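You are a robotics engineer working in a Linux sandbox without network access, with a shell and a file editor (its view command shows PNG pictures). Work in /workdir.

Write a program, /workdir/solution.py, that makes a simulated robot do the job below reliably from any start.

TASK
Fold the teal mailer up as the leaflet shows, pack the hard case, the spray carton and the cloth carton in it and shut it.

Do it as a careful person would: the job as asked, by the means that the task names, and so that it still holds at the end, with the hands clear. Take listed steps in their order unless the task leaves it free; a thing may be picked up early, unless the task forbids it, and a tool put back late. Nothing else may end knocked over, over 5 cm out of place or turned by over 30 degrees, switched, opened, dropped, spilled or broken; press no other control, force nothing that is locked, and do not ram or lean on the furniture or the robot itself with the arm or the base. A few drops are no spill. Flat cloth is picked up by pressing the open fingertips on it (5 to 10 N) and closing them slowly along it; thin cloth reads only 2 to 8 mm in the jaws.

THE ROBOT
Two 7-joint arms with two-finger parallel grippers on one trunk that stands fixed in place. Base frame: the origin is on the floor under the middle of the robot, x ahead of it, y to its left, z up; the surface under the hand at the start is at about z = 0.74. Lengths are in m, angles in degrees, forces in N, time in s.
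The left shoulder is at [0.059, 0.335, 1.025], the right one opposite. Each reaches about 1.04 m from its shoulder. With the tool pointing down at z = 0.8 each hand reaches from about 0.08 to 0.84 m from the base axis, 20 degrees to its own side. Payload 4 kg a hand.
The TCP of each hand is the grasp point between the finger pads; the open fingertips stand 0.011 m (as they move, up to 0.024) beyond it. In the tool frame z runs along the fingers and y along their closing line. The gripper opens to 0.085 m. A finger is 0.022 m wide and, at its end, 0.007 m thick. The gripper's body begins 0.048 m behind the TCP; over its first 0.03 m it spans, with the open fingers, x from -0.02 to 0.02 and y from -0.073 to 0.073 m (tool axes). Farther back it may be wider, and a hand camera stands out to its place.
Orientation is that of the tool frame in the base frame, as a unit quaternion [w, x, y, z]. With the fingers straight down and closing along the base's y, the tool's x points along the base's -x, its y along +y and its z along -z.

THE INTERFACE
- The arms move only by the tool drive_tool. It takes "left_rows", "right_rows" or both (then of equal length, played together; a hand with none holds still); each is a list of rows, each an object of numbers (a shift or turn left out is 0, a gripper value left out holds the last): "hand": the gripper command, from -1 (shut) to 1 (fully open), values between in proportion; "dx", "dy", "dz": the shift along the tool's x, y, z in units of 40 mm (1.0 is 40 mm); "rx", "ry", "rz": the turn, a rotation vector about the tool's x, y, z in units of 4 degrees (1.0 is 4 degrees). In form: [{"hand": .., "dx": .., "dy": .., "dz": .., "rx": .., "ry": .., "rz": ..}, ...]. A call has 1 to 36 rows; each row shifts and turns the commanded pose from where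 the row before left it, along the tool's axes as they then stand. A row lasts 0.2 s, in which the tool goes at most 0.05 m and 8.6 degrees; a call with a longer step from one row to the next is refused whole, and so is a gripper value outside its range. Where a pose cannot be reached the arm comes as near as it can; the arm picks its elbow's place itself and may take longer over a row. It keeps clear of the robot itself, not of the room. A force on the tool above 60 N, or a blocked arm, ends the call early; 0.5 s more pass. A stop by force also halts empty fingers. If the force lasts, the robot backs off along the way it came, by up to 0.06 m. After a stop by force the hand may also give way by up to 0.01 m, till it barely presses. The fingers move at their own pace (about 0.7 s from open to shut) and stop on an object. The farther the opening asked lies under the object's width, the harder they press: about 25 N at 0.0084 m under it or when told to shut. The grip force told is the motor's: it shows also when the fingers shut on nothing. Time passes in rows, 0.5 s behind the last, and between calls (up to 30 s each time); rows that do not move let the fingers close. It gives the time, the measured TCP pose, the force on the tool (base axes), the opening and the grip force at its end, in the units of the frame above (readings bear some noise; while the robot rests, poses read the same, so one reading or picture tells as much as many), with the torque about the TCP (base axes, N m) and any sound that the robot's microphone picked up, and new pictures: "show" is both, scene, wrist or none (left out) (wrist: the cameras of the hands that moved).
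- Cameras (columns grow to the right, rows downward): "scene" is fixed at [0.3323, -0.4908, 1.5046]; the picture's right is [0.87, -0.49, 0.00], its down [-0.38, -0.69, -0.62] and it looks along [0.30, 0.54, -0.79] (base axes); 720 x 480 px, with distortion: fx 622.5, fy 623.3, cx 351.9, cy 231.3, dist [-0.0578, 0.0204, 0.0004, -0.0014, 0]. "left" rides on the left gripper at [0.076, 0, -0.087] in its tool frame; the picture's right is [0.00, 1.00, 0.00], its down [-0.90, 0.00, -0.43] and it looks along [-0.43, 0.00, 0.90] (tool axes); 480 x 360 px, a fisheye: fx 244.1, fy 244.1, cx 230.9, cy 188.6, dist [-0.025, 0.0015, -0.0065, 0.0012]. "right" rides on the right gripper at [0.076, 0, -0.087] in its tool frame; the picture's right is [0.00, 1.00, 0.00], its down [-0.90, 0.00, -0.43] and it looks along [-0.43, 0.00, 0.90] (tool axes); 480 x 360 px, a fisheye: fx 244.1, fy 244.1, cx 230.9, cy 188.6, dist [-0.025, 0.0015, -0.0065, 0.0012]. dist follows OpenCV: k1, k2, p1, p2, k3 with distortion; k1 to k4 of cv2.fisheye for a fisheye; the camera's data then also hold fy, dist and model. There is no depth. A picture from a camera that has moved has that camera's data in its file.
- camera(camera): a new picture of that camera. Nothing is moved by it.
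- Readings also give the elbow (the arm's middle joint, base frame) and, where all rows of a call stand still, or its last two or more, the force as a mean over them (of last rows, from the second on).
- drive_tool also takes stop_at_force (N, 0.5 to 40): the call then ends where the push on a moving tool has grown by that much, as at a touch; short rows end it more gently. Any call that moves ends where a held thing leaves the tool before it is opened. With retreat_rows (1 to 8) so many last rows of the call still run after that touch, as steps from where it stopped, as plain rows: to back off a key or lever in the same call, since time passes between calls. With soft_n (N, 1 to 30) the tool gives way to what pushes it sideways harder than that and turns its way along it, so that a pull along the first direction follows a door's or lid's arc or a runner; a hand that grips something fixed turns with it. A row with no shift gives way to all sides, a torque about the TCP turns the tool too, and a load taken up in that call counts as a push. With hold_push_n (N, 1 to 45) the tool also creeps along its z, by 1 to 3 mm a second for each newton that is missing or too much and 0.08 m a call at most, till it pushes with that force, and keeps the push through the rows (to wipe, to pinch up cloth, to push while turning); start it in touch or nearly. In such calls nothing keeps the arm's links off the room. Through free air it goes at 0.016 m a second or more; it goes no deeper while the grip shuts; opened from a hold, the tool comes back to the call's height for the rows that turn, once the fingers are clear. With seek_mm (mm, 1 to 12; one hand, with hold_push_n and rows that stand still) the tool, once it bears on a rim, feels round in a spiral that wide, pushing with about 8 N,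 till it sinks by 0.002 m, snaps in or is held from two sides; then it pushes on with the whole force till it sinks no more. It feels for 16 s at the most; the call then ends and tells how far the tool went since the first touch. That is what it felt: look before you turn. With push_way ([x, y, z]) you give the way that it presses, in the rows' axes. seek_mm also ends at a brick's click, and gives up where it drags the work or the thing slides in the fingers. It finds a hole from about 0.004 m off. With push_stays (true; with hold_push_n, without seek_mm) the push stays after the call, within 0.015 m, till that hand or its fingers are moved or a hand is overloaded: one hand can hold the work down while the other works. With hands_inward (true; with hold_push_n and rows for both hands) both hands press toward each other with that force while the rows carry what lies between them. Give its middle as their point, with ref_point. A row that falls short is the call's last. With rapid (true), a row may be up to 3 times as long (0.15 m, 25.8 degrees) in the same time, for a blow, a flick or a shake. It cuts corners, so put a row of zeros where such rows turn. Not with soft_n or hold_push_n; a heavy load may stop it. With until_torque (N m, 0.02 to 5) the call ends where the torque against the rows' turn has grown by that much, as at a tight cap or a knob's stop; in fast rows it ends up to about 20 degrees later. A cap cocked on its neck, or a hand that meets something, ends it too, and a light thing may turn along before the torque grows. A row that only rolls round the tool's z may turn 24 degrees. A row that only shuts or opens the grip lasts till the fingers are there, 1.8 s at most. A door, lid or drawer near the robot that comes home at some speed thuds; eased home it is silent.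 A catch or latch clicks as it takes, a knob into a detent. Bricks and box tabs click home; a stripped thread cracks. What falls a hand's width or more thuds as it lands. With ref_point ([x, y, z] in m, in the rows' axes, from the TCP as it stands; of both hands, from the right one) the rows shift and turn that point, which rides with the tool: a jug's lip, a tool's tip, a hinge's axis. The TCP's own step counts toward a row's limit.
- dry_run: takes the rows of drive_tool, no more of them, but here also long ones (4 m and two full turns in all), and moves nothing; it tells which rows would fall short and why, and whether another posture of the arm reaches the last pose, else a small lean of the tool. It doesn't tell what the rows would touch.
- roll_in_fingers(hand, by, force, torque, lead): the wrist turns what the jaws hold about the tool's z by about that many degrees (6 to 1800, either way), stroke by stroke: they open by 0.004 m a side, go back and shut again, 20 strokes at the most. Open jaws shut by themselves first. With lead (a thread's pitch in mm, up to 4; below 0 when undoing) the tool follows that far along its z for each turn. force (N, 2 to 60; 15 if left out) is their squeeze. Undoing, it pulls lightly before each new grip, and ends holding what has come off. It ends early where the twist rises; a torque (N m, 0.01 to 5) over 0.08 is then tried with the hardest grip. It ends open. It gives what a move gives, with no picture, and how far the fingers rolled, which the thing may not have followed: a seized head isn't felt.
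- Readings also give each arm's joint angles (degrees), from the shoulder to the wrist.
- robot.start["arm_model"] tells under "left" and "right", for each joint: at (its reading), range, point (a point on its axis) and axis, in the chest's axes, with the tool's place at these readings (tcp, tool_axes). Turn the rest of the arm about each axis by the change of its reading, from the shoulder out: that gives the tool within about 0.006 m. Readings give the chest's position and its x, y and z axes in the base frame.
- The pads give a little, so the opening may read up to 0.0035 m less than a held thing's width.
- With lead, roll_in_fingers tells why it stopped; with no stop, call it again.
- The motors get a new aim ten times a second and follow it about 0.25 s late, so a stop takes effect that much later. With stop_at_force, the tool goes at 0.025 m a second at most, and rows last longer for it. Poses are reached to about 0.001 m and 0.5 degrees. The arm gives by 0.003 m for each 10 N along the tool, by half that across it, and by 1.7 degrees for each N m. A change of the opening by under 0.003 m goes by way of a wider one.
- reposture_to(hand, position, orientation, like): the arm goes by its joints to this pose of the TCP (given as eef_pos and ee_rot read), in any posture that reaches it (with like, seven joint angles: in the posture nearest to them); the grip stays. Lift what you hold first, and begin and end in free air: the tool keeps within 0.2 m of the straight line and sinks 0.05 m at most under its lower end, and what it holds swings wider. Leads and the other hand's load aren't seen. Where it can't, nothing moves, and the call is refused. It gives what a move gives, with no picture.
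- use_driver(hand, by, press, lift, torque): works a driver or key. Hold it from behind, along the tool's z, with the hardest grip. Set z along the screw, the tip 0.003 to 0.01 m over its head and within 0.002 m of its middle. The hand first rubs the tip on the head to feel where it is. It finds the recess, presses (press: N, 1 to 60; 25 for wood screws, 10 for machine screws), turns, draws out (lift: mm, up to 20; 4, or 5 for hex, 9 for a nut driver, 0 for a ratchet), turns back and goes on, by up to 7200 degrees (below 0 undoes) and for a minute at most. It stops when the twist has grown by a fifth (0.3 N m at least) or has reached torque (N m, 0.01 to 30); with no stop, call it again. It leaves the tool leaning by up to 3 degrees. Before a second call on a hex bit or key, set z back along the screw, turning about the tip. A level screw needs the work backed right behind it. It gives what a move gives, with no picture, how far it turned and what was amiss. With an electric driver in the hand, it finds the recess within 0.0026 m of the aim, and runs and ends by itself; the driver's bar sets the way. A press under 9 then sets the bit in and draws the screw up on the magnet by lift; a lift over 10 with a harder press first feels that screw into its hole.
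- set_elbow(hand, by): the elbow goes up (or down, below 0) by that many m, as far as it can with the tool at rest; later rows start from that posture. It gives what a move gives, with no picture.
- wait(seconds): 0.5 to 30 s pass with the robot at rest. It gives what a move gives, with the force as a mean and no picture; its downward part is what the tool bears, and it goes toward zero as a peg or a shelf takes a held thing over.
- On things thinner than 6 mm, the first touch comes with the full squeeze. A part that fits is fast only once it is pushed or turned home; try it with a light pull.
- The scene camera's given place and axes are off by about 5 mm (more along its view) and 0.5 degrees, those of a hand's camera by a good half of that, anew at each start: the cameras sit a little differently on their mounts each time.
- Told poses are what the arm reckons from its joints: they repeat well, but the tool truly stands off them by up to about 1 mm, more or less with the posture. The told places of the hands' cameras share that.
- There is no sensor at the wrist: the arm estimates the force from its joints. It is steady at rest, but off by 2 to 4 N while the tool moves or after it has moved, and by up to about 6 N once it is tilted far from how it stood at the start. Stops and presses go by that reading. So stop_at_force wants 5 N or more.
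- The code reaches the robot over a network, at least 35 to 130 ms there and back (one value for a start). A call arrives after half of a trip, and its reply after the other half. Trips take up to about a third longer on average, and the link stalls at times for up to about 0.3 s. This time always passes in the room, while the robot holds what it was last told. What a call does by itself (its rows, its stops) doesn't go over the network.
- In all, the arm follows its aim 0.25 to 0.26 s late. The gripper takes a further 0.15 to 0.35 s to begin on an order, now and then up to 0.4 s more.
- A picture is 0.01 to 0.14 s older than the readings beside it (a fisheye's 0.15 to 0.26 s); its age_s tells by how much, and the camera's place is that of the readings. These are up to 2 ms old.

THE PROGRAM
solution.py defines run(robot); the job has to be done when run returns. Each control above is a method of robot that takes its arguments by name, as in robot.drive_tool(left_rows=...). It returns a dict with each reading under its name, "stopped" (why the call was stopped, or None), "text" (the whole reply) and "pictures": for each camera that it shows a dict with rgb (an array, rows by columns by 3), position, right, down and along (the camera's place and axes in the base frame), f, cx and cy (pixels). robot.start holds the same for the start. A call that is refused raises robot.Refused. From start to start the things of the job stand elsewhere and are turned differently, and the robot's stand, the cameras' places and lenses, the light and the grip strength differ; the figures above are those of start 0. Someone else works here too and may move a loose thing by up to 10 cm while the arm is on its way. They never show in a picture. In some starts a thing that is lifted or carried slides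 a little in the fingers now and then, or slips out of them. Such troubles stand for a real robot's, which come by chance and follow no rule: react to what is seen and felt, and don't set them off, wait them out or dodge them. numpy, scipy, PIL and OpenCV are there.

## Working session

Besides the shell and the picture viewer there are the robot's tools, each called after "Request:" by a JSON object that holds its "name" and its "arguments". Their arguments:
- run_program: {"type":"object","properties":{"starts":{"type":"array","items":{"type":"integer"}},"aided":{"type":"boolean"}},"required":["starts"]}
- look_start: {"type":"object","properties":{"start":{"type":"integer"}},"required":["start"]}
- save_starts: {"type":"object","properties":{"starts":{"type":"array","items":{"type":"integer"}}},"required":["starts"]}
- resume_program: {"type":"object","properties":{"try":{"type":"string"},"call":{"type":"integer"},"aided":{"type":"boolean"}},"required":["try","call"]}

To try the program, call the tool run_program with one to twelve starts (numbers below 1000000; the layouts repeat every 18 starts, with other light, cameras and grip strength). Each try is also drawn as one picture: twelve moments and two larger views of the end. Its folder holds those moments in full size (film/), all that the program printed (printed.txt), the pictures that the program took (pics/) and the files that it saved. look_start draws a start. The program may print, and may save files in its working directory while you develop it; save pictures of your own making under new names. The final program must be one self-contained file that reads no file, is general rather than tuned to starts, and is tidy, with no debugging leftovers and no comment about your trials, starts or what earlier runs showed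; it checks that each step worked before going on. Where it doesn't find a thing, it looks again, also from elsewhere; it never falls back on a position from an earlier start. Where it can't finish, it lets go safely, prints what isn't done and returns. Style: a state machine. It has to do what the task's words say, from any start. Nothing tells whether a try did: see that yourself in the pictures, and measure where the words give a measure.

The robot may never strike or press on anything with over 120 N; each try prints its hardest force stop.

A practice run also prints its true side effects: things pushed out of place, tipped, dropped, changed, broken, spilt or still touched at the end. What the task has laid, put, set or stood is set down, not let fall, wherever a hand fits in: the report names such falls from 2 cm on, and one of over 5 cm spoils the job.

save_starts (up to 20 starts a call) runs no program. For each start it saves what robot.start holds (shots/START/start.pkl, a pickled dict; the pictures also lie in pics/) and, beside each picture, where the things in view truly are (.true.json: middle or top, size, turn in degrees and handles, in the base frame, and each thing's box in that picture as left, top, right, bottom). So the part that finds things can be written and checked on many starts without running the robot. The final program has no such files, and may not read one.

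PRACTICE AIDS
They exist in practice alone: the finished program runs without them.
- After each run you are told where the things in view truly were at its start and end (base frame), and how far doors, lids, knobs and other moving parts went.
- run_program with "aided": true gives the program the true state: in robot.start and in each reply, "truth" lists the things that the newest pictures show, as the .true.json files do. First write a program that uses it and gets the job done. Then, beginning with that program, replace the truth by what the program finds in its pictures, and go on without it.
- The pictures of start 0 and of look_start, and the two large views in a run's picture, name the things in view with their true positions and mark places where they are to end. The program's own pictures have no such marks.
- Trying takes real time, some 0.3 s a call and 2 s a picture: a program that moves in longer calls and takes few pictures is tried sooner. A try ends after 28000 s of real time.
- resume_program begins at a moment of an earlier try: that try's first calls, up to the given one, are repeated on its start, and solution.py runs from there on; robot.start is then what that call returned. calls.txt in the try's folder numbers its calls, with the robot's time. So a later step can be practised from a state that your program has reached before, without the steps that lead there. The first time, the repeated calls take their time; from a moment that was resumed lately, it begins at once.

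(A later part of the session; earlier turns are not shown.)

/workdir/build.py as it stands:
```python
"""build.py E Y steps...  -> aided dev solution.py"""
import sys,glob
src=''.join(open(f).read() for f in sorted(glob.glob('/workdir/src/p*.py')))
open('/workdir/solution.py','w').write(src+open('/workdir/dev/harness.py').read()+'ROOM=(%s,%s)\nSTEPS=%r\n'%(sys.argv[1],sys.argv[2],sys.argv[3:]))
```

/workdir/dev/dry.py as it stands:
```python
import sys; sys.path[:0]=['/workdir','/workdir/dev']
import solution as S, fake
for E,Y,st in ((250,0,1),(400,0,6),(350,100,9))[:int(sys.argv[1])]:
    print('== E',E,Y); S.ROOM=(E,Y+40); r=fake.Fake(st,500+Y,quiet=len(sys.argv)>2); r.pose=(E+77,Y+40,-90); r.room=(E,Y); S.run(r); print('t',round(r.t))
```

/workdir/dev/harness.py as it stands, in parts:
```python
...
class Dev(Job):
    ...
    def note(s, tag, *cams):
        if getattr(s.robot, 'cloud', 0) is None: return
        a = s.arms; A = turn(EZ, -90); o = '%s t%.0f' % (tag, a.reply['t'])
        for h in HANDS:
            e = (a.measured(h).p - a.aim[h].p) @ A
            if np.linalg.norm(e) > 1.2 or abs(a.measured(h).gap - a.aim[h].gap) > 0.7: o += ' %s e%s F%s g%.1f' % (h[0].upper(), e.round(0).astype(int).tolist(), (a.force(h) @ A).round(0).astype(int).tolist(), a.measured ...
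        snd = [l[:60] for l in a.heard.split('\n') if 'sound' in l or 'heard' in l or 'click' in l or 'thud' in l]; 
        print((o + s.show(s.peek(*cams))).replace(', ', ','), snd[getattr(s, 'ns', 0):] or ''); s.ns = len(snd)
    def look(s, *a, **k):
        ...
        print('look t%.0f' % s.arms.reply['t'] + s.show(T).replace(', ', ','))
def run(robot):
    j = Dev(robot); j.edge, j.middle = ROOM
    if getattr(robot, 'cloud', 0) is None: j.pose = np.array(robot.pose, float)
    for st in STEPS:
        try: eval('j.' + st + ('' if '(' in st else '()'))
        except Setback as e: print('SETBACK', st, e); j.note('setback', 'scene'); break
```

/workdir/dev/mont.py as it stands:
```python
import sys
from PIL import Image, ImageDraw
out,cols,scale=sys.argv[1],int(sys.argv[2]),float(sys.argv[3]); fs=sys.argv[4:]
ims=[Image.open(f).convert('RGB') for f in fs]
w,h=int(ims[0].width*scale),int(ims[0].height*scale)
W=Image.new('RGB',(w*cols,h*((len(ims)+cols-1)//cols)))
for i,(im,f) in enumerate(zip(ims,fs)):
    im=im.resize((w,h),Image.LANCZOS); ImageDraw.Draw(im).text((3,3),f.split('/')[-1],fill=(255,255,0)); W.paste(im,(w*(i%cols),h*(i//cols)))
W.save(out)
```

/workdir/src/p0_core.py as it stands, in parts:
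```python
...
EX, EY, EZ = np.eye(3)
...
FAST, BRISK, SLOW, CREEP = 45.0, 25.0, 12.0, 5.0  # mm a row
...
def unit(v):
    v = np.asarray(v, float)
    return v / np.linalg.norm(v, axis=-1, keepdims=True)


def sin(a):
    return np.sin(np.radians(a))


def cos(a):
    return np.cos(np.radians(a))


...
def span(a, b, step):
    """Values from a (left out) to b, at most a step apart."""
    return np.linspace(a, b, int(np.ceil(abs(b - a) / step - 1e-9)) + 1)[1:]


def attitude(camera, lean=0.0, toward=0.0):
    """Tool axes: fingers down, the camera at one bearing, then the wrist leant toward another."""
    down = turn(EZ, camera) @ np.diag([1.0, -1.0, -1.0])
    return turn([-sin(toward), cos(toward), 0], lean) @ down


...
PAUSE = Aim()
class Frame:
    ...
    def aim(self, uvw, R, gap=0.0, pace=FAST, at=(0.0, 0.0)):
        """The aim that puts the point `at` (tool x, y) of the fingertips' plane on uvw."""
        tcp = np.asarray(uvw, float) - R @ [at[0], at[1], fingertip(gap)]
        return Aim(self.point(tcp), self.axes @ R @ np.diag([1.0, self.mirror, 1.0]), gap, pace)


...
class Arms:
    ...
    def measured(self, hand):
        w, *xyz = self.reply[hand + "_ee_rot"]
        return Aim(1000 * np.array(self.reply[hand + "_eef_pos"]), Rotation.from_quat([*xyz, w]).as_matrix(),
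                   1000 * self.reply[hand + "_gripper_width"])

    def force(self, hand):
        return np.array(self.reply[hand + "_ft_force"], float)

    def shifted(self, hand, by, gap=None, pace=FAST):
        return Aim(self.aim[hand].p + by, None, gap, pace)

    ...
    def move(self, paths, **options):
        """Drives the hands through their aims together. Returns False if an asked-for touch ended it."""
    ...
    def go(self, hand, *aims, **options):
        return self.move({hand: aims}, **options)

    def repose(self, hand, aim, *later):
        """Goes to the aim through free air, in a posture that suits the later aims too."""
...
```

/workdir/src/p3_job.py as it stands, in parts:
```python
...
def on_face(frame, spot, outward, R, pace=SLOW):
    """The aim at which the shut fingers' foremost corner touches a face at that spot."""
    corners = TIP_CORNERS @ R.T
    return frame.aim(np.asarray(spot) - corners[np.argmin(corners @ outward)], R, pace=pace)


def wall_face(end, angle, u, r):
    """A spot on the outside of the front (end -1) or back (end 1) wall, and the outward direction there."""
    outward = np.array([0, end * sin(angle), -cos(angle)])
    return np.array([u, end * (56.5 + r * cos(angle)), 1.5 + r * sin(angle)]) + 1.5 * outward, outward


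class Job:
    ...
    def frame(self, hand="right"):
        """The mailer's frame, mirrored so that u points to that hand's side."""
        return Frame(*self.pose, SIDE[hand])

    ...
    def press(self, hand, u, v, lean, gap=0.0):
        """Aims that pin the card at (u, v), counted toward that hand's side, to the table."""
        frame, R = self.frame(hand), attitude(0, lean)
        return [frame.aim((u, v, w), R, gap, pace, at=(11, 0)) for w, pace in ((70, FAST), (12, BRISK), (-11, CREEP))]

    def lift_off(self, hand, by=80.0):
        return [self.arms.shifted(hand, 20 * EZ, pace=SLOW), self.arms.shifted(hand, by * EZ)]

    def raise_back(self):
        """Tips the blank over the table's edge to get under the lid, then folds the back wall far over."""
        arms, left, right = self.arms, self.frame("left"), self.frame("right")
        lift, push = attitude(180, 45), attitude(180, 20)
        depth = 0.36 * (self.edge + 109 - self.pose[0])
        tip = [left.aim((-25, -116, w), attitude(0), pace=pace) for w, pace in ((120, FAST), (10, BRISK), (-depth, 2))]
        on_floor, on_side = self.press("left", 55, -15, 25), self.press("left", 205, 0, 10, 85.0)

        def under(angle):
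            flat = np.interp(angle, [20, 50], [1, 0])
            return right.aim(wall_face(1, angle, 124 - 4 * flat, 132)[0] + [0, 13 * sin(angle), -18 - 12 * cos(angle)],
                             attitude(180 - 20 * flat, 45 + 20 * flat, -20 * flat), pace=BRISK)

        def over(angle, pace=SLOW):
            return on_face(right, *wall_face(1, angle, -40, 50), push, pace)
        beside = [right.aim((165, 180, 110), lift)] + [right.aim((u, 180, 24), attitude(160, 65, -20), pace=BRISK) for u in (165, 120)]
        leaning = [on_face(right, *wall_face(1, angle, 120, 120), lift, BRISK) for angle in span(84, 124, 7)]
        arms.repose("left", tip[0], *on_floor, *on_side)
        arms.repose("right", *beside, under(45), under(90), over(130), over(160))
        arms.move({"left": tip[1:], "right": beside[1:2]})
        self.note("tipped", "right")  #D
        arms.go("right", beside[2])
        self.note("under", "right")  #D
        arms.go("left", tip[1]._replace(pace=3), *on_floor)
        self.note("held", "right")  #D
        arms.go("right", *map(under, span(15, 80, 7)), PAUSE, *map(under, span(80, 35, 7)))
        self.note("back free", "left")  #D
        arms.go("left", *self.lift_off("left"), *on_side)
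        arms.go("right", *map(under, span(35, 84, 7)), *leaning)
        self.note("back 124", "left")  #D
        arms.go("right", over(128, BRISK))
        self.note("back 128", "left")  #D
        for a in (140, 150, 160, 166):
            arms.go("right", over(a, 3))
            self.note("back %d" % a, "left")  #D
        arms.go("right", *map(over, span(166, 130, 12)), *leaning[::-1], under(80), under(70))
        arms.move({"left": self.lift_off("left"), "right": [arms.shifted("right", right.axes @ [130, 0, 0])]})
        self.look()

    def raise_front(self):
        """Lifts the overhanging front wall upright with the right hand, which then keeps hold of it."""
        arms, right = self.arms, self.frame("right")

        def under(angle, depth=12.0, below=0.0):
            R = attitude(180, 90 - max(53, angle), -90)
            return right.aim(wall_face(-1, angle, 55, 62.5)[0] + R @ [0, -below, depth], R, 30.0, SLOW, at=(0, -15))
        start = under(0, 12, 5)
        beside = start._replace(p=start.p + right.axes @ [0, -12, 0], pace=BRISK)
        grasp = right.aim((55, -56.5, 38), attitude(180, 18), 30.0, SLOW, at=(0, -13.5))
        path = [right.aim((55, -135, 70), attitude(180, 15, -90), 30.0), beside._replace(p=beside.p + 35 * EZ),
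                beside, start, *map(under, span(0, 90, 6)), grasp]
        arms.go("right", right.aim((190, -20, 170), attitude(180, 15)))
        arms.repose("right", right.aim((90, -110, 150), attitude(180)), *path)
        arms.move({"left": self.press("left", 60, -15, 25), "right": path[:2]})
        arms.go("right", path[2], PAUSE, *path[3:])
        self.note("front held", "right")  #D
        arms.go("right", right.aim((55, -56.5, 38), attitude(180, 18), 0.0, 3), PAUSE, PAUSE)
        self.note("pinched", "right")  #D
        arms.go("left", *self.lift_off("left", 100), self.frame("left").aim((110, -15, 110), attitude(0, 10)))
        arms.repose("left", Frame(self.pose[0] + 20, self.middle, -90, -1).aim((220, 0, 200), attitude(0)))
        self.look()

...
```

Request:
{"name": "run_program", "arguments": {"starts": [6], "aided": true}}

```text
start 6: the program ran to its end; ended at 78 s after 36 calls; force stops 0; side effects: none; picture: runs/021_start6/film.png
truly, at the start (base frame, m): teal mailer middle [0.55, -0.012, 0.741], turned -74.0 degrees; hard case middle [0.498, 0.383, 0.757], turned 43.0 degrees; teal mailer inside top [0.554, -0.01, 0.743], turned -74.0 degrees; spray carton middle [0.504, -0.275, 0.751], turned 76.0 degrees; cloth carton middle [0.727, -0.183, 0.749], turned -158.0 degrees; teal mailer left inner wall middle [0.492, 0.184, 0.741], turned to 0.0 degrees (shut 90.0, open 0.0); teal mailer left wall top middle [0.502, 0.151, 0.741], turned to 0.0 degrees (shut 90.0, open 0.0); teal mailer left back ear middle [0.598, 0.133, 0.741], turned to 0.0 degrees (shut 90.0, open 0.0); teal mailer left outer wall middle [0.512, 0.118, 0.741], turned to -0.0 degrees (shut 90.0, open 0.0); teal mailer left lid wing middle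 [0.685, 0.148, 0.741], turned to 0.0 degrees (shut 90.0, open 0.0); teal mailer right front ear middle [0.502, -0.156, 0.741], turned to -0.0 degrees (shut 90.0, open 0.0); teal mailer right wall top middle [0.598, -0.175, 0.741], turned to 0.0 degrees (shut 90.0, open 0.0); teal mailer right outer wall middle [0.588, -0.141, 0.741], turned to -0.0 degrees (shut 90.0, open 0.0); teal mailer right inner wall middle [0.608, -0.207, 0.741], turned to 0.0 degrees (shut 90.0, open 0.0); teal mailer front wall middle [0.466, -0.036, 0.741], turned to 0.0 degrees (shut 90.0, open 0.0); teal mailer left front ear middle [0.431, 0.084, 0.741], turned to -0.0 degrees (shut 90.0, open 0.0)
truly, at the end (base frame, m): teal mailer middle [0.48, 0.041, 0.748], turned -90.0 degrees; hard case middle [0.498, 0.383, 0.757], turned 43.0 degrees; teal mailer inside top [0.484, 0.041, 0.749], turned -90.0 degrees; spray carton middle [0.504, -0.275, 0.751], turned 76.0 degrees; cloth carton middle [0.727, -0.183, 0.749], turned -158.0 degrees; teal mailer left inner wall middle [0.478, 0.245, 0.748], turned to 0.4 degrees (shut 90.0, open 0.0); teal mailer left wall top middle [0.479, 0.211, 0.748], turned to -0.4 degrees (shut 90.0, open 0.0); teal mailer left outer wall middle [0.479, 0.176, 0.748], turned to 0.0 degrees (shut 90.0, open 0.0); teal mailer left front ear middle [0.393, 0.166, 0.759], turned to 1.3 degrees (shut 90.0, open 0.0); teal mailer left back ear middle [0.565, 0.167, 0.742], turned to 0.4 degrees (shut 90.0, open 0.0); teal mailer right inner wall middle [0.481, -0.163, 0.748], turned to 0.0 degrees (shut 90.0, open 0.0); worn wheel middle [0.678, -0.345, 0.754], turned -50.0 degrees; teal mailer right wall top middle [0.481, -0.129, 0.748], turned to -0.0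 degrees (shut 90.0, open 0.0); teal mailer right back ear middle [0.567, -0.083, 0.742], turned to 0.0 degrees (shut 90.0, open 0.0); teal mailer right lid wing middle [0.655, -0.07, 0.753], turned to 27.1 degrees (shut 90.0, open 0.0); teal mailer left lid wing middle [0.653, 0.158, 0.742], turned to 0.0 degrees (shut 90.0, open 0.0)
truly, parts that move: teal mailer left inner wall turns from 90 (shut) to 0 (open) degrees: 0 at the start, 0 to 0.5 on the way, 0.4 at the end; teal mailer left wall top turns from 90 (shut) to 0 (open) degrees: 0 at the start, -0.4 to 0.6 on the way, -0.4 at the end; teal mailer left back ear turns from 90 (shut) to 0 (open) degrees: 0 at the start, 0 to 0.4 on the way, 0.4 at the end; teal mailer left outer wall turns from 90 (shut) to 0 (open) degrees: -0 at the start, -0 to 0.8 on the way, 0 at the end; teal mailer left lid wing turns from 90 (shut) to 0 (open) degrees: 0 at the start, 0 to 0 on the way, 0 at the end; teal mailer right front ear turns from 90 (shut) to 0 (open) degrees: -0 at the start, -0 to 0.2 on the way, 0.2 at the end; teal mailer right wall top turns from 90 (shut) to 0 (open) degrees: 0 at the start, 0 to 0 on the way, -0 at the end; teal mailer right outer wall turns from 90 (shut) to 0 (open) degrees: -0 at the start, -0 to -0 on the way, 0 at the end
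look t13 M [550,-12,741] -74 0 
seated t17 L e[-1,0,0] F[-4,1,0] g0.0 R e[1,0,-1] F[2,0,0] g0.0  
look t22 M [479,40,742] -90 0 
tipped t45 M [473,40,770] -90 20 FW-3 
under t46 M [473,40,770] -90 20 FW-3 
held t51 L e[0,1,14] F[-5,-4,29] g0.0 M [479,41,741] -90 0 BW10 LFE1 L4 RLW24 
back free t55 L e[0,1,14] F[-6,-4,28] g0.0 M [479,41,741] -90 0 BW7 LFE1 L-2 RLW27 
back 124 t63 L e[0,1,13] F[-2,-8,28] g85.7 M [479,41,742] -90 0 LFE1 
back 128 t66 L e[0,1,13] F[-1,-8,28] g85.7 M [479,41,742] -90 0 BW8 LFE1 L-2 
back 140 t67 L e[0,1,13] F[-2,-7,28] g85.7 M [479,41,742] -90 0 BW8 LFE1 L-2 
back 150 t69 L e[0,1,13] F[-2,-7,27] g85.7 M [479,41,742] -90 0 BW8 LFE1 L-2 
back 160 t70 L e[0,1,13] F[-2,-7,27] g85.7 M [479,41,742] -90 0 BW8 LFE1 L-2 
back 166 t71 L e[0,1,13] F[-2,-7,27] g85.7 M [479,41,742] -90 0 BW8 LFE1 L-2 
look t78 M [480,41,748] -90 7 LFE1 RLW27
```

```bash
cd /workdir && python3 - <<'E'
s=open('src/p3_job.py').read()
a=s.index('    def raise_back(self):'); b=s.index('    def raise_front(self):')
s=s[:a]+'''    def raise_back(self):
        """Tips the blank over the table's edge to get a finger under the tuck flap, and creases the back wall."""
        arms, left, right = self.arms, self.frame("left"), self.frame("right")
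        depth = 0.36 * (self.edge + 109 - self.pose[0]) - 2
        tip = [left.aim((-25, -116, w), attitude(0), pace=pace) for w, pace in ((120, FAST), (10, BRISK), (-depth, 3))]
        hold = self.press("left", 55, -15, 25)

        def under(angle, depth=25.0):
            R = attitude(90 + angle, np.interp(angle, [20, 70], [70, 50]))
            return right.aim(wall_face(1, angle, 85, 197)[0] + R @ [0, 0, depth], R, 85.0, BRISK, at=(0, 42.5))
        beside, sweep = under(18, -20), [under(angle) for angle in span(18, 84, 7)]
        arms.repose("left", tip[0], *hold, *self.press("left", 205, 0, 10))
        arms.repose("right", beside._replace(p=beside.p + 50 * EZ), *sweep[::3])
        arms.move({"left": tip[1:], "right": [beside]})
        self.note("tipped", "right")  #D
        arms.go("right", under(18))
        arms.go("left", tip[1]._replace(pace=3), *hold)
        self.note("held", "right")  #D
        arms.go("right", *sweep, PAUSE, *sweep[:1:-1], under(32), under(32, -25))
        self.note("back free", "left")  #D
        arms.go("left", *self.lift_off("left"))
        self.look()

    def set_back(self):
        """Folds the back wall far over, so that it springs back to upright."""
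        arms, right = self.arms, self.frame("right")
        lift, push = attitude(180, 45), attitude(180, 20)

        def under(angle, u=67.0):
            spot = wall_face(1, angle, u, 203)[0] + [0, 13 * sin(angle), -18 - 15 * cos(angle)]
            return right.aim(spot, lift, pace=BRISK)

        def over(angle, pace=SLOW):
            return on_face(right, *wall_face(1, angle, -40, 50), push, pace)
        leaning = [on_face(right, *wall_face(1, angle, 67, 195), lift, BRISK) for angle in span(84, 124, 7)]
        arms.repose("right", under(30, 115), under(84), over(130), over(160))
        arms.move({"left": self.press("left", 205, 0, 10, 85.0), "right": [under(30)]})
        arms.go("right", *map(under, span(30, 84, 7)), *leaning)
        self.note("back 124", "left")  #D
        arms.go("right", over(128, BRISK))
        self.note("back 128", "left")  #D
        for a in (140, 150, 160, 166):
            arms.go("right", over(a, 3))
            self.note("back %d" % a, "left")  #D
        arms.go("right", *map(over, span(166, 130, 12)), *leaning[::-1], under(80), under(70))
        arms.move({"left": self.lift_off("left"), "right": [arms.shifted("right", right.axes @ [130, 0, 0])]})
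        self.look()

'''+s[b:]
open('src/p3_job.py','w').write(s)
E
cat > dev/chk.sh <<'E'
cd /workdir; python3 build.py 400 40 "$@" && python3 dev/dry.py 3 q | grep -v "{'[lr]j4': [0-9]*\(, '[lr]j4': [0-9]*\)\?}"
E
sh dev/chk.sh unfurl align raise_back set_back raise_front to_work; grep -n reposture runs/021_start6/calls.txt; python3 build.py 400 40 look raise_back set_back
```

```text
== E 250 0
  4 t 14.0 slide            L321  lr   l sw  2 j7  45 r sw 15 j7  29 {'lj4': -3}
  5 t 16.8 slide            L323  lr   l sw  0 j7  58 r sw 16 j7  43 {'lj4': -3}
 25 t 72.6 raise_front      L402  lr   l sw 29 j7 -79 r sw  0 j7 -75 {'lj4': 6, 'rmast': 12}
 26 t 77.6 raise_front      L403  r    l sw 29 j7 -79 r sw 17 j7  15 {'lj4': 6, 'rmast': 11, 'hh': 20}
t 87
== E 400 0
 26 t 76.4 raise_front      L403  r    l sw 14 j7 -72 r sw 49 j7   8 {'hh': 20}
t 85
== E 350 100
 26 t 75.6 raise_front      L403  r    l sw 14 j7 -50 r sw 25 j7  21 {'hh': 20}
t 84
2:2 8.9 s reposture_to
10:10 33.2 s reposture_to
11:11 41.5 s reposture_to
```

Request:
{"name": "resume_program", "arguments": {"try": "021_start6", "call": 10, "aided": true}}

```text
start 6: the program ran to its end; ended at 79 s after 32 calls; force stops 0; side effects: none; picture: runs/022_start6/film.png
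truly, at the start (base frame, m): teal mailer middle [0.55, -0.012, 0.741], turned -74.0 degrees; hard case middle [0.498, 0.383, 0.757], turned 43.0 degrees; teal mailer inside top [0.554, -0.01, 0.743], turned -74.0 degrees; spray carton middle [0.504, -0.275, 0.751], turned 76.0 degrees; cloth carton middle [0.727, -0.183, 0.749], turned -158.0 degrees; teal mailer left inner wall middle [0.492, 0.184, 0.741], turned to 0.0 degrees (shut 90.0, open 0.0); teal mailer left wall top middle [0.502, 0.151, 0.741], turned to 0.0 degrees (shut 90.0, open 0.0); teal mailer left back ear middle [0.598, 0.133, 0.741], turned to 0.0 degrees (shut 90.0, open 0.0); teal mailer left outer wall middle [0.512, 0.118, 0.741], turned to -0.0 degrees (shut 90.0, open 0.0); teal mailer left lid wing middle [0.685, 0.148, 0.741], turned to 0.0 degrees (shut 90.0, open 0.0); teal mailer right front ear middle [0.502, -0.156, 0.741], turned to -0.0 degrees (shut 90.0, open 0.0); teal mailer right wall top middle [0.598, -0.175, 0.741], turned to 0.0 degrees (shut 90.0, open 0.0); teal mailer right outer wall middle [0.588, -0.141, 0.741], turned to -0.0 degrees (shut 90.0, open 0.0); teal mailer right inner wall middle [0.608, -0.207, 0.741], turned to 0.0 degrees (shut 90.0, open 0.0); teal mailer front wall middle [0.466, -0.036, 0.741], turned to 0.0 degrees (shut 90.0, open 0.0); teal mailer left front ear middle [0.431, 0.084, 0.741], turned to -0.0 degrees (shut 90.0, open 0.0)
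truly, at the end (base frame, m): teal mailer middle [0.477, 0.042, 0.741], turned -89.0 degrees; hard case middle [0.498, 0.383, 0.757], turned 43.0 degrees; teal mailer inside top [0.481, 0.042, 0.743], turned -89.0 degrees; spray carton middle [0.504, -0.275, 0.751], turned 76.0 degrees; cloth carton middle [0.727, -0.183, 0.749], turned -158.0 degrees; teal mailer left inner wall middle [0.474, 0.246, 0.742], turned to 0.5 degrees (shut 90.0, open 0.0); teal mailer left wall top middle [0.474, 0.212, 0.742], turned to -0.6 degrees (shut 90.0, open 0.0); teal mailer left outer wall middle [0.475, 0.177, 0.742], turned to 0.1 degrees (shut 90.0, open 0.0); teal mailer left back ear middle [0.538, 0.168, 0.771], turned to -1.7 degrees (shut 90.0, open 0.0); teal mailer left lid wing middle [0.554, 0.159, 0.858], turned to 0.0 degrees (shut 90.0, open 0.0); teal mailer right lid wing middle [0.557, -0.072, 0.858], turned to 0.0 degrees (shut 90.0, open 0.0); teal mailer left front ear middle [0.388, 0.166, 0.743], turned to 1.3 degrees (shut 90.0, open 0.0); teal mailer right back ear middle [0.542, -0.082, 0.771], turned to -1.7 degrees (shut 90.0, open 0.0); teal mailer back wall middle [0.54, 0.043, 0.773], turned to 78.6 degrees (shut 90.0, open 0.0); teal mailer lid middle [0.556, 0.043, 0.857], turned to 1.3 degrees (shut 90.0, open 0.0); teal mailer tuck flap middle [0.57, 0.044, 0.939], turned to 1.1 degrees (shut 90.0, open 0.0)
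truly, parts that move: teal mailer left inner wall turns from 90 (shut) to 0 (open) degrees: 0 at the start, 0 to 0.7 on the way, 0.5 at the end; teal mailer left wall top turns from 90 (shut) to 0 (open) degrees: 0 at the start, -0.6 to 0 on the way, -0.6 at the end; teal mailer left back ear turns from 90 (shut) to 0 (open) degrees: 0 at the start, -13.8 to 0.2 on the way, -1.7 at the end; teal mailer left outer wall turns from 90 (shut) to 0 (open) degrees: -0 at the start, -0 to 0.2 on the way, 0.1 at the end; teal mailer left lid wing turns from 90 (shut) to 0 (open) degrees: 0 at the start, 0 to 0 on the way, 0 at the end; teal mailer right front ear turns from 90 (shut) to 0 (open) degrees: -0 at the start, -0 to 0.2 on the way, 0.2 at the end; teal mailer right wall top turns from 90 (shut) to 0 (open) degrees: 0 at the start, 0 to 0 on the way, 0 at the end; teal mailer right outer wall turns from 90 (shut) to 0 (open) degrees: -0 at the start, -0 to -0 on the way, 0 at the end
look t33 M [479,40,742] -90 0 
tipped t41 L e[0,1,1] F[0,0,3] g0.0 R e[-1,-1,1] F[-3,0,1] g85.3 M [475,40,765] -90 16 FW-3 
held t46 L e[-1,2,13] F[-6,-4,28] g0.0 R e[-2,-1,1] F[-3,0,-1] g85.3 M [478,41,741] -90 0 BW13 FW1 L9 
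back free t52 L e[-1,2,13] F[-6,-4,28] g0.0 R e[-1,-1,1] F[-4,0,1] g85.3 M [478,41,741] -90 0 BW31 FW1 TF1 
look t53 M [478,41,741] -90 0 BW31 FW1 TF1
back 124 t64 L e[-1,1,13] F[-2,-6,26] g85.7 M [477,42,742] -89 0 BW118 LFE1 L7 TF1 
back 128 t66 L e[-1,1,13] F[-2,-5,25] g85.7 R e[-1,0,1] F[-1,1,2] g0.0 M [477,42,742] -89 0 BW122 FW1 LFE1 L4 
back 140 t68 L e[-1,1,13] F[-2,-5,26] g85.7 R e[-1,2,2] F[-2,4,2] g0.0 M [477,42,742] -89 0 BW132 FW1 LFE1 L2 
back 150 t69 L e[-1,1,13] F[-2,-5,26] g85.7 R e[-1,3,6] F[-1,4,8] g0.0 M [477,42,741] -89 0 BW137 FW1 LBE-3 LFE1 L2 
back 160 t70 L e[-1,1,13] F[-2,-5,26] g85.7 R e[-1,5,11] F[0,4,15] g0.0 M [477,42,741] -89 0 BW141 FW1 LBE-8 LFE1 L2 
back 166 t72 L e[-1,1,13] F[-2,-5,25] g85.7 R e[-2,6,14] F[1,3,18] g0.0 M [477,42,741] -89 0 BW144 FW1 LBE-14 LFE1 L2 RBE-14 
look t79 M [477,42,741] -89 0 BW79 LBE-2 LFE1 L1 RBE-2 TF1
```

```bash
cd /workdir && python3 - <<'E'
s=open('src/p3_job.py').read()
a=s.index('        self.note("back 124"'); b=s.index('        arms.move({"left": self.lift_off("left"), "right": [arms.shifted')
s=s[:a]+'''        deepest = over(158, 3)
        arms.go("right", over(128, BRISK), over(143), deepest._replace(p=deepest.p + right.axes @ [0, -5, -14]), PAUSE, PAUSE)
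        self.note("back deep", "left")  #D
        arms.go("right", over(150), over(130), *leaning[::-1], under(80), under(70))
'''+s[b:]
open('src/p3_job.py','w').write(s)
E
sed -n 17,24p runs/022_start6/calls.txt; python3 build.py 400 40 look set_back raise_front to_work 'fold_ears("left")'
```

```text
17 41.9 s drive_tool
18 46.3 s drive_tool
19 46.4 s camera
20 51.6 s drive_tool
21 51.7 s camera
22 53.1 s drive_tool
23 53.3 s camera
24 53.4 s camera
```

Request:
{"name": "resume_program", "arguments": {"try": "022_start6", "call": 24, "aided": true}}

```text
start 6: the program ran to its end; ended at 124 s after 36 calls; force stops 0; side effects: mo box front is still touched; picture: runs/023_start6/film.png
truly, at the start (base frame, m): teal mailer middle [0.55, -0.012, 0.741], turned -74.0 degrees; hard case middle [0.498, 0.383, 0.757], turned 43.0 degrees; teal mailer inside top [0.554, -0.01, 0.743], turned -74.0 degrees; spray carton middle [0.504, -0.275, 0.751], turned 76.0 degrees; cloth carton middle [0.727, -0.183, 0.749], turned -158.0 degrees; teal mailer left inner wall middle [0.492, 0.184, 0.741], turned to 0.0 degrees (shut 90.0, open 0.0); teal mailer left wall top middle [0.502, 0.151, 0.741], turned to 0.0 degrees (shut 90.0, open 0.0); teal mailer left back ear middle [0.598, 0.133, 0.741], turned to 0.0 degrees (shut 90.0, open 0.0); teal mailer left outer wall middle [0.512, 0.118, 0.741], turned to -0.0 degrees (shut 90.0, open 0.0); teal mailer left lid wing middle [0.685, 0.148, 0.741], turned to 0.0 degrees (shut 90.0, open 0.0); teal mailer right front ear middle [0.502, -0.156, 0.741], turned to -0.0 degrees (shut 90.0, open 0.0); teal mailer right wall top middle [0.598, -0.175, 0.741], turned to 0.0 degrees (shut 90.0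, open 0.0); teal mailer right outer wall middle [0.588, -0.141, 0.741], turned to -0.0 degrees (shut 90.0, open 0.0); teal mailer right inner wall middle [0.608, -0.207, 0.741], turned to 0.0 degrees (shut 90.0, open 0.0); teal mailer front wall middle [0.466, -0.036, 0.741], turned to 0.0 degrees (shut 90.0, open 0.0); teal mailer left front ear middle [0.431, 0.084, 0.741], turned to -0.0 degrees (shut 90.0, open 0.0)
truly, at the end (base frame, m): teal mailer middle [0.512, -0.021, 0.741], turned -91.0 degrees; hard case middle [0.498, 0.383, 0.757], turned 43.0 degrees; teal mailer inside top [0.516, -0.021, 0.743], turned -91.0 degrees; spray carton middle [0.508, -0.304, 0.751], turned 71.0 degrees; cloth carton middle [0.727, -0.183, 0.749], turned -158.0 degrees; teal mailer front wall middle [0.455, -0.021, 0.773], turned to 89.2 degrees (shut 90.0, open 0.0); teal mailer right front ear middle [0.454, -0.146, 0.772], turned to 0.2 degrees (shut 90.0, open 0.0); teal mailer right outer wall middle [0.511, -0.156, 0.742], turned to 0.3 degrees (shut 90.0, open 0.0); teal mailer left inner wall middle [0.514, 0.183, 0.742], turned to 0.5 degrees (shut 90.0, open 0.0); teal mailer left wall top middle [0.513, 0.149, 0.742], turned to -0.6 degrees (shut 90.0, open 0.0); teal mailer left lid wing middle [0.604, 0.093, 0.854], turned to 1.4 degrees (shut 90.0, open 0.0); teal mailer right wall top middle [0.51, -0.191, 0.742], turned to -0.0 degrees (shut 90.0, open 0.0); teal mailer back wall middle [0.578, -0.022, 0.772], turned to 72.2 degrees (shut 90.0, open 0.0); teal mailer left back ear middle [0.556, 0.087, 0.777], turned to 70.5 degrees (shut 90.0, open 0.0); teal mailer left outer wall middle [0.513, 0.114, 0.742], turned to 0.3 degrees (shut 90.0, open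 0.0); teal mailer left front ear middle [0.48, 0.085, 0.772], turned to 77.3 degrees (shut 90.0, open 0.0)
truly, parts that move: teal mailer left inner wall turns from 90 (shut) to 0 (open) degrees: 0 at the start, 0 to 0.7 on the way, 0.5 at the end; teal mailer left wall top turns from 90 (shut) to 0 (open) degrees: 0 at the start, -0.6 to 0 on the way, -0.6 at the end; teal mailer left back ear turns from 90 (shut) to 0 (open) degrees: 0 at the start, -17.6 to 134.1 on the way, 70.5 at the end; teal mailer left outer wall turns from 90 (shut) to 0 (open) degrees: -0 at the start, -0 to 0.4 on the way, 0.3 at the end; teal mailer left lid wing turns from 90 (shut) to 0 (open) degrees: 0 at the start, 0 to 1.4 on the way, 1.4 at the end; teal mailer right front ear turns from 90 (shut) to 0 (open) degrees: -0 at the start, -0 to 0.2 on the way, 0.2 at the end; teal mailer right wall top turns from 90 (shut) to 0 (open) degrees: 0 at the start, 0 to 0 on the way, -0 at the end; teal mailer right outer wall turns from 90 (shut) to 0 (open) degrees: -0 at the start, -0 to 0.6 on the way, 0.3 at the end
look t53 M [478,41,741] -90 0 BW31 FW1 TF1
back deep t69 L e[0,1,13] F[-2,-5,27] g86.1 R e[-1,10,18] F[2,5,26] g0.0 M [478,41,741] -89 0 BW145 FW1 LBE-18 LFE1 L1 RBE-18 
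look t75 M [477,41,741] -90 0 BW77 LBE-6 LFE1 L1 RBE-6 TF1
front held t90 L e[1,1,14] F[-1,-3,30] g0.0 R e[0,-2,1] F[-2,-2,1] g30.4 M [481,41,741] -88 0 BW76 FW83 LBE-6 LFE1 RBE-6 
pinched t93 L e[1,3,14] F[-2,0,29] g0.0 R e[0,3,1] F[-1,6,0] g4.8 M [482,41,741] -87 0 BW75 FW85 LBE-6 LFE1 
look t96 M [478,39,742] -90 0 BW73 FW89 LFE1 RBE-6
down t100 R e[0,0,7] F[1,-1,17] g2.7 M [510,-20,741] -90 0 BW73 FW90 LFE1 RBE-6 
look t100 M [510,-20,741] -90 0 BW73 FW90 LFE1 RBE-6
ear held t110 R e[0,1,7] F[2,-1,15] g3.2 M [512,-21,741] -91 0 BW74 FW89 LBE134 LFE1 LLW1 
ear free t114 R e[0,1,7] F[2,0,15] g3.2 M [512,-21,741] -91 0 BW72 FW89 LBE70 LFE1 LLW1 
ear held t120 R e[0,1,7] F[1,0,16] g3.2 M [512,-21,741] -91 0 BW72 FW89 LBE70 LFE146 LLW1 
ear free t124 R e[0,1,7] F[2,0,16] g2.7 M [512,-21,741] -91 0 BW72 FW89 LBE70 LFE77 LLW1
```

```bash
cd /workdir && python3 - <<'E'
s=open('dev/harness.py').read()
s=s.replace('''def run(robot):''','''    def holding(s, hand, by=0):
        a = s.arms; a.aim[hand] = a.aim[hand]._replace(p=a.aim[hand].p - by * EZ, gap=0.0)
def run(robot):''')
open('dev/harness.py','w').write(s)
E
tail -1 runs/023_start6/calls.txt; python3 build.py 400 40 'holding("right",7)' look 'roll_side("left")'
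```

```text
60 123.9 s camera
```

Request:
{"name": "resume_program", "arguments": {"try": "023_start6", "call": 60, "aided": true}}

```text
start 6: the program ran to its end; ended at 163 s after 34 calls; force stops 0; side effects: mo box front is still touched; mo box left inner is still touched; picture: runs/024_start6/film.png
truly, at the start (base frame, m): teal mailer middle [0.55, -0.012, 0.741], turned -74.0 degrees; hard case middle [0.498, 0.383, 0.757], turned 43.0 degrees; teal mailer inside top [0.554, -0.01, 0.743], turned -74.0 degrees; spray carton middle [0.504, -0.275, 0.751], turned 76.0 degrees; cloth carton middle [0.727, -0.183, 0.749], turned -158.0 degrees; teal mailer left inner wall middle [0.492, 0.184, 0.741], turned to 0.0 degrees (shut 90.0, open 0.0); teal mailer left wall top middle [0.502, 0.151, 0.741], turned to 0.0 degrees (shut 90.0, open 0.0); teal mailer left back ear middle [0.598, 0.133, 0.741], turned to 0.0 degrees (shut 90.0, open 0.0); teal mailer left outer wall middle [0.512, 0.118, 0.741], turned to -0.0 degrees (shut 90.0, open 0.0); teal mailer left lid wing middle [0.685, 0.148, 0.741], turned to 0.0 degrees (shut 90.0, open 0.0); teal mailer right front ear middle [0.502, -0.156, 0.741], turned to -0.0 degrees (shut 90.0, open 0.0); teal mailer right wall top middle [0.598, -0.175, 0.741], turned to 0.0 degrees (shut 90.0, open 0.0); teal mailer right outer wall middle [0.588, -0.141, 0.741], turned to -0.0 degrees (shut 90.0, open 0.0); teal mailer right inner wall middle [0.608, -0.207, 0.741], turned to 0.0 degrees (shut 90.0, open 0.0); teal mailer front wall middle [0.466, -0.036, 0.741], turned to 0.0 degrees (shut 90.0, open 0.0); teal mailer left front ear middle [0.431, 0.084, 0.741], turned to -0.0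 degrees (shut 90.0, open 0.0)
truly, at the end (base frame, m): teal mailer middle [0.51, -0.016, 0.742], turned -90.0 degrees; hard case middle [0.498, 0.383, 0.757], turned 43.0 degrees; teal mailer inside top [0.514, -0.016, 0.743], turned -90.0 degrees; spray carton middle [0.508, -0.304, 0.751], turned 71.0 degrees; cloth carton middle [0.727, -0.183, 0.749], turned -158.0 degrees; teal mailer left inner wall middle [0.51, 0.069, 0.807], turned to 70.7 degrees (shut 90.0, open 0.0); teal mailer left wall top middle [0.51, 0.102, 0.806], turned to 36.9 degrees (shut 90.0, open 0.0); teal mailer left outer wall middle [0.51, 0.095, 0.772], turned to 75.3 degrees (shut 90.0, open 0.0); teal mailer front wall middle [0.453, -0.017, 0.773], turned to 88.7 degrees (shut 90.0, open 0.0); teal mailer left back ear middle [0.555, 0.086, 0.779], turned to 84.7 degrees (shut 90.0, open 0.0); teal mailer left front ear middle [0.478, 0.084, 0.772], turned to 88.2 degrees (shut 90.0, open 0.0); teal mailer right front ear middle [0.454, -0.142, 0.772], turned to 0.2 degrees (shut 90.0, open 0.0); teal mailer left lid wing middle [0.613, 0.1, 0.85], turned to 1.3 degrees (shut 90.0, open 0.0); teal mailer right outer wall middle [0.511, -0.151, 0.742], turned to 0.7 degrees (shut 90.0, open 0.0); teal mailer back wall middle [0.579, -0.016, 0.771], turned to 66.9 degrees (shut 90.0, open 0.0); teal mailer right wall top middle [0.512, -0.186, 0.742], turned to -0.0 degrees (shut 90.0, open 0.0)
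truly, parts that move: teal mailer left inner wall turns from 90 (shut) to 0 (open) degrees: 0 at the start, 0 to 111.2 on the way, 70.7 at the end; teal mailer left wall top turns from 90 (shut) to 0 (open) degrees: 0 at the start, -0.6 to 59.4 on the way, 36.9 at the end; teal mailer left back ear turns from 90 (shut) to 0 (open) degrees: 0 at the start, -17.6 to 134.1 on the way, 84.7 at the end; teal mailer left outer wall turns from 90 (shut) to 0 (open) degrees: -0 at the start, -0 to 90.4 on the way, 75.3 at the end; teal mailer left lid wing turns from 90 (shut) to 0 (open) degrees: 0 at the start, 0 to 1.4 on the way, 1.3 at the end; teal mailer right front ear turns from 90 (shut) to 0 (open) degrees: -0 at the start, -0 to 0.2 on the way, 0.2 at the end; teal mailer right wall top turns from 90 (shut) to 0 (open) degrees: 0 at the start, 0 to 0 on the way, -0 at the end; teal mailer right outer wall turns from 90 (shut) to 0 (open) degrees: -0 at the start, -0 to 0.7 on the way, 0.7 at the end
look t124 M [512,-21,741] -91 0 BW72 FW89 LBE70 LFE77 LLW1
lifted t134 R e[-1,-1,1] F[-1,1,0] g2.7 M [509,-20,752] -90 11 BW72 FW78 LBE70 LFE77 RBE-6 
under t138 R e[-1,-1,7] F[1,-1,14] g2.7 M [511,-20,741] -90 0 BW71 FW89 LBE70 LFE77 LIW3 LOW6 LWT3 RBE-6 
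side up t142 R e[-1,-1,7] F[1,-1,14] g2.7 M [511,-20,741] -90 0 FW89 LBE88 LFE89 LIW7 LLW1 LOW86 LWT8 
side free t145 R e[-1,-1,7] F[1,-1,14] g2.7 M [511,-20,741] -90 0 BW68 FW89 LBE70 LIW1 LLW1 LOW39 LWT1 RBE-6 
side 90 t149 R e[-1,-1,7] F[0,-1,13] g2.7 M [511,-20,741] -90 0 BW68 FW89 LBE88 LFE89 LIW4 LLW1 LOW86 LWT5 
over t152 R e[-1,-1,7] F[1,-1,13] g2.7 M [511,-20,741] -90 0 BW68 FW89 LBE100 LFE90 LIW33 LLW1 LOW90 LWT59 
astride 52 t153 R e[-1,-1,7] F[0,-1,13] g2.7 M [511,-20,741] -90 0 BW68 FW89 LBE98 LFE90 LIW55 LLW1 LOW90 LWT51 
astride 46 t154 L e[0,0,1] F[1,1,4] g46.8 R e[-1,-1,7] F[0,-1,13] g2.7 M [511,-20,741] -90 0 BW67 FW89 LBE94 LFE90 LIW81 LLW1 LOW90 LWT42 
astride 38 t155 L e[0,0,3] F[0,-2,8] g40.3 R e[-1,-1,7] F[0,-1,13] g2.7 M [511,-20,741] -90 0 BW67 FW89 LBE89 LFE89 LIW96 LLW1 LOW88 LWT36 
astride 30 t157 L e[3,0,4] F[3,-1,6] g37.6 R e[-1,-1,7] F[0,0,13] g2.7 M [511,-20,741] -90 0 BW67 FW89 LBE89 LFE89 LIW107 LLW1 LOW89 LWT30 
astride 22 t158 L e[6,1,8] F[5,-2,11] g36.3 R e[-1,-1,7] F[0,-1,13] g2.7 M [511,-20,741] -90 0 BW67 FW89 LBE89 LFE90 LIW110 LLW1 LOW89 LWT27 
astride 15 t159 L e[9,0,10] F[4,-1,16] g35.7 R e[-1,-1,7] F[-1,0,11] g2.7 M [511,-20,741] -90 0 BW67 FW89 LBE89 LFE90 LIW111 LLW1 LOW89 LWT26 
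astride 8 t161 L e[11,0,11] F[10,-1,17] g34.4 R e[-1,-1,7] F[0,0,14] g2.7 M [511,-20,741] -90 0 BW67 FW89 LBE89 LFE90 LIW111 LLW1 LOW89 LWT26 
SETBACK roll_side("left") a move was stopped: stopped in row 6 (left hand): the held thing left the tool; the commanded pose is now the measured one
setback t163 R e[-4,-1,7] F[0,0,1] g3.2 M [510,-16,742] -90 0 BW67 FW89 LBE87 LFE88 LIW74 LLW1 LOW74 LWT34
```

```bash
cd /workdir; ls runs/024_start6/pics | grep png | tr '\n' ' '; f=$(ls runs/024_start6/pics/*left.png | sed -n '4p;7p;10p;14p'); s=$(ls runs/024_start6/pics/*scene.png); python3 dev/mont.py pics/m.png 2 1.3 $f $s
```

```text
081_left.png 082_left.png 083_right.png 088_left.png 091_left.png 094_left.png 096_left.png 098_left.png 101_left.png 102_scene.png 104_left.png 106_left.png 108_left.png 110_left.png 112_left.png 114_left.png 117_left.png 119_scene.png 
```

View /workdir/pics/m.png

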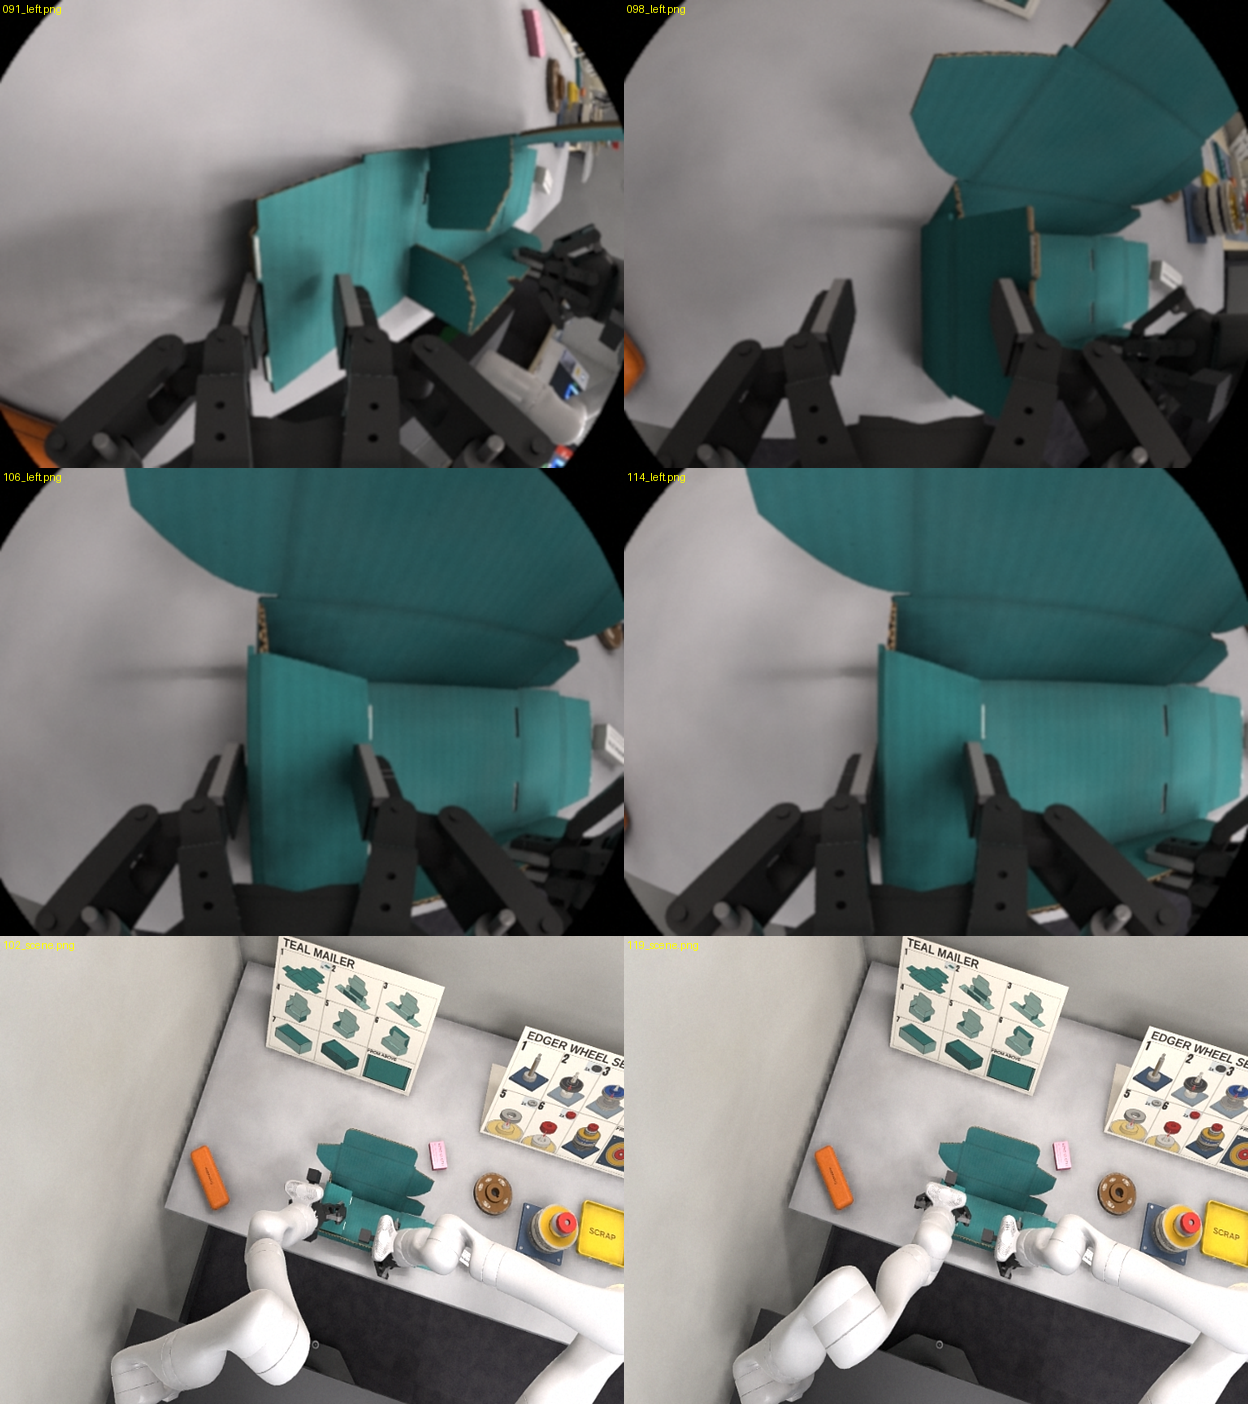

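```bash
cd /workdir && python3 - <<'E'
s=open('src/p3_job.py').read()
a=s.index('        deepest = over(158, 3)'); b=s.index('        arms.go("right", over(150), over(130)')
s=s[:a]+'''        deepest = over(160, 3)
        arms.go("right", over(128, BRISK), over(143), deepest)
        for _ in range(8):
            lack = deepest.p - arms.measured("right").p
            self.note("back deep", "left")  #D
            if lack[2] > -3 or np.linalg.norm(arms.force("right")) > 42:
                break
            arms.go("right", arms.shifted("right", min(6.0, np.linalg.norm(lack)) * unit(lack)))
'''+s[b:]
s=s.replace('wall_face(1, angle, -40, 50)','wall_face(1, angle, -40, 56)')
open('src/p3_job.py','w').write(s)
E
python3 build.py 400 40 look set_back
```

```text
(no output)
```

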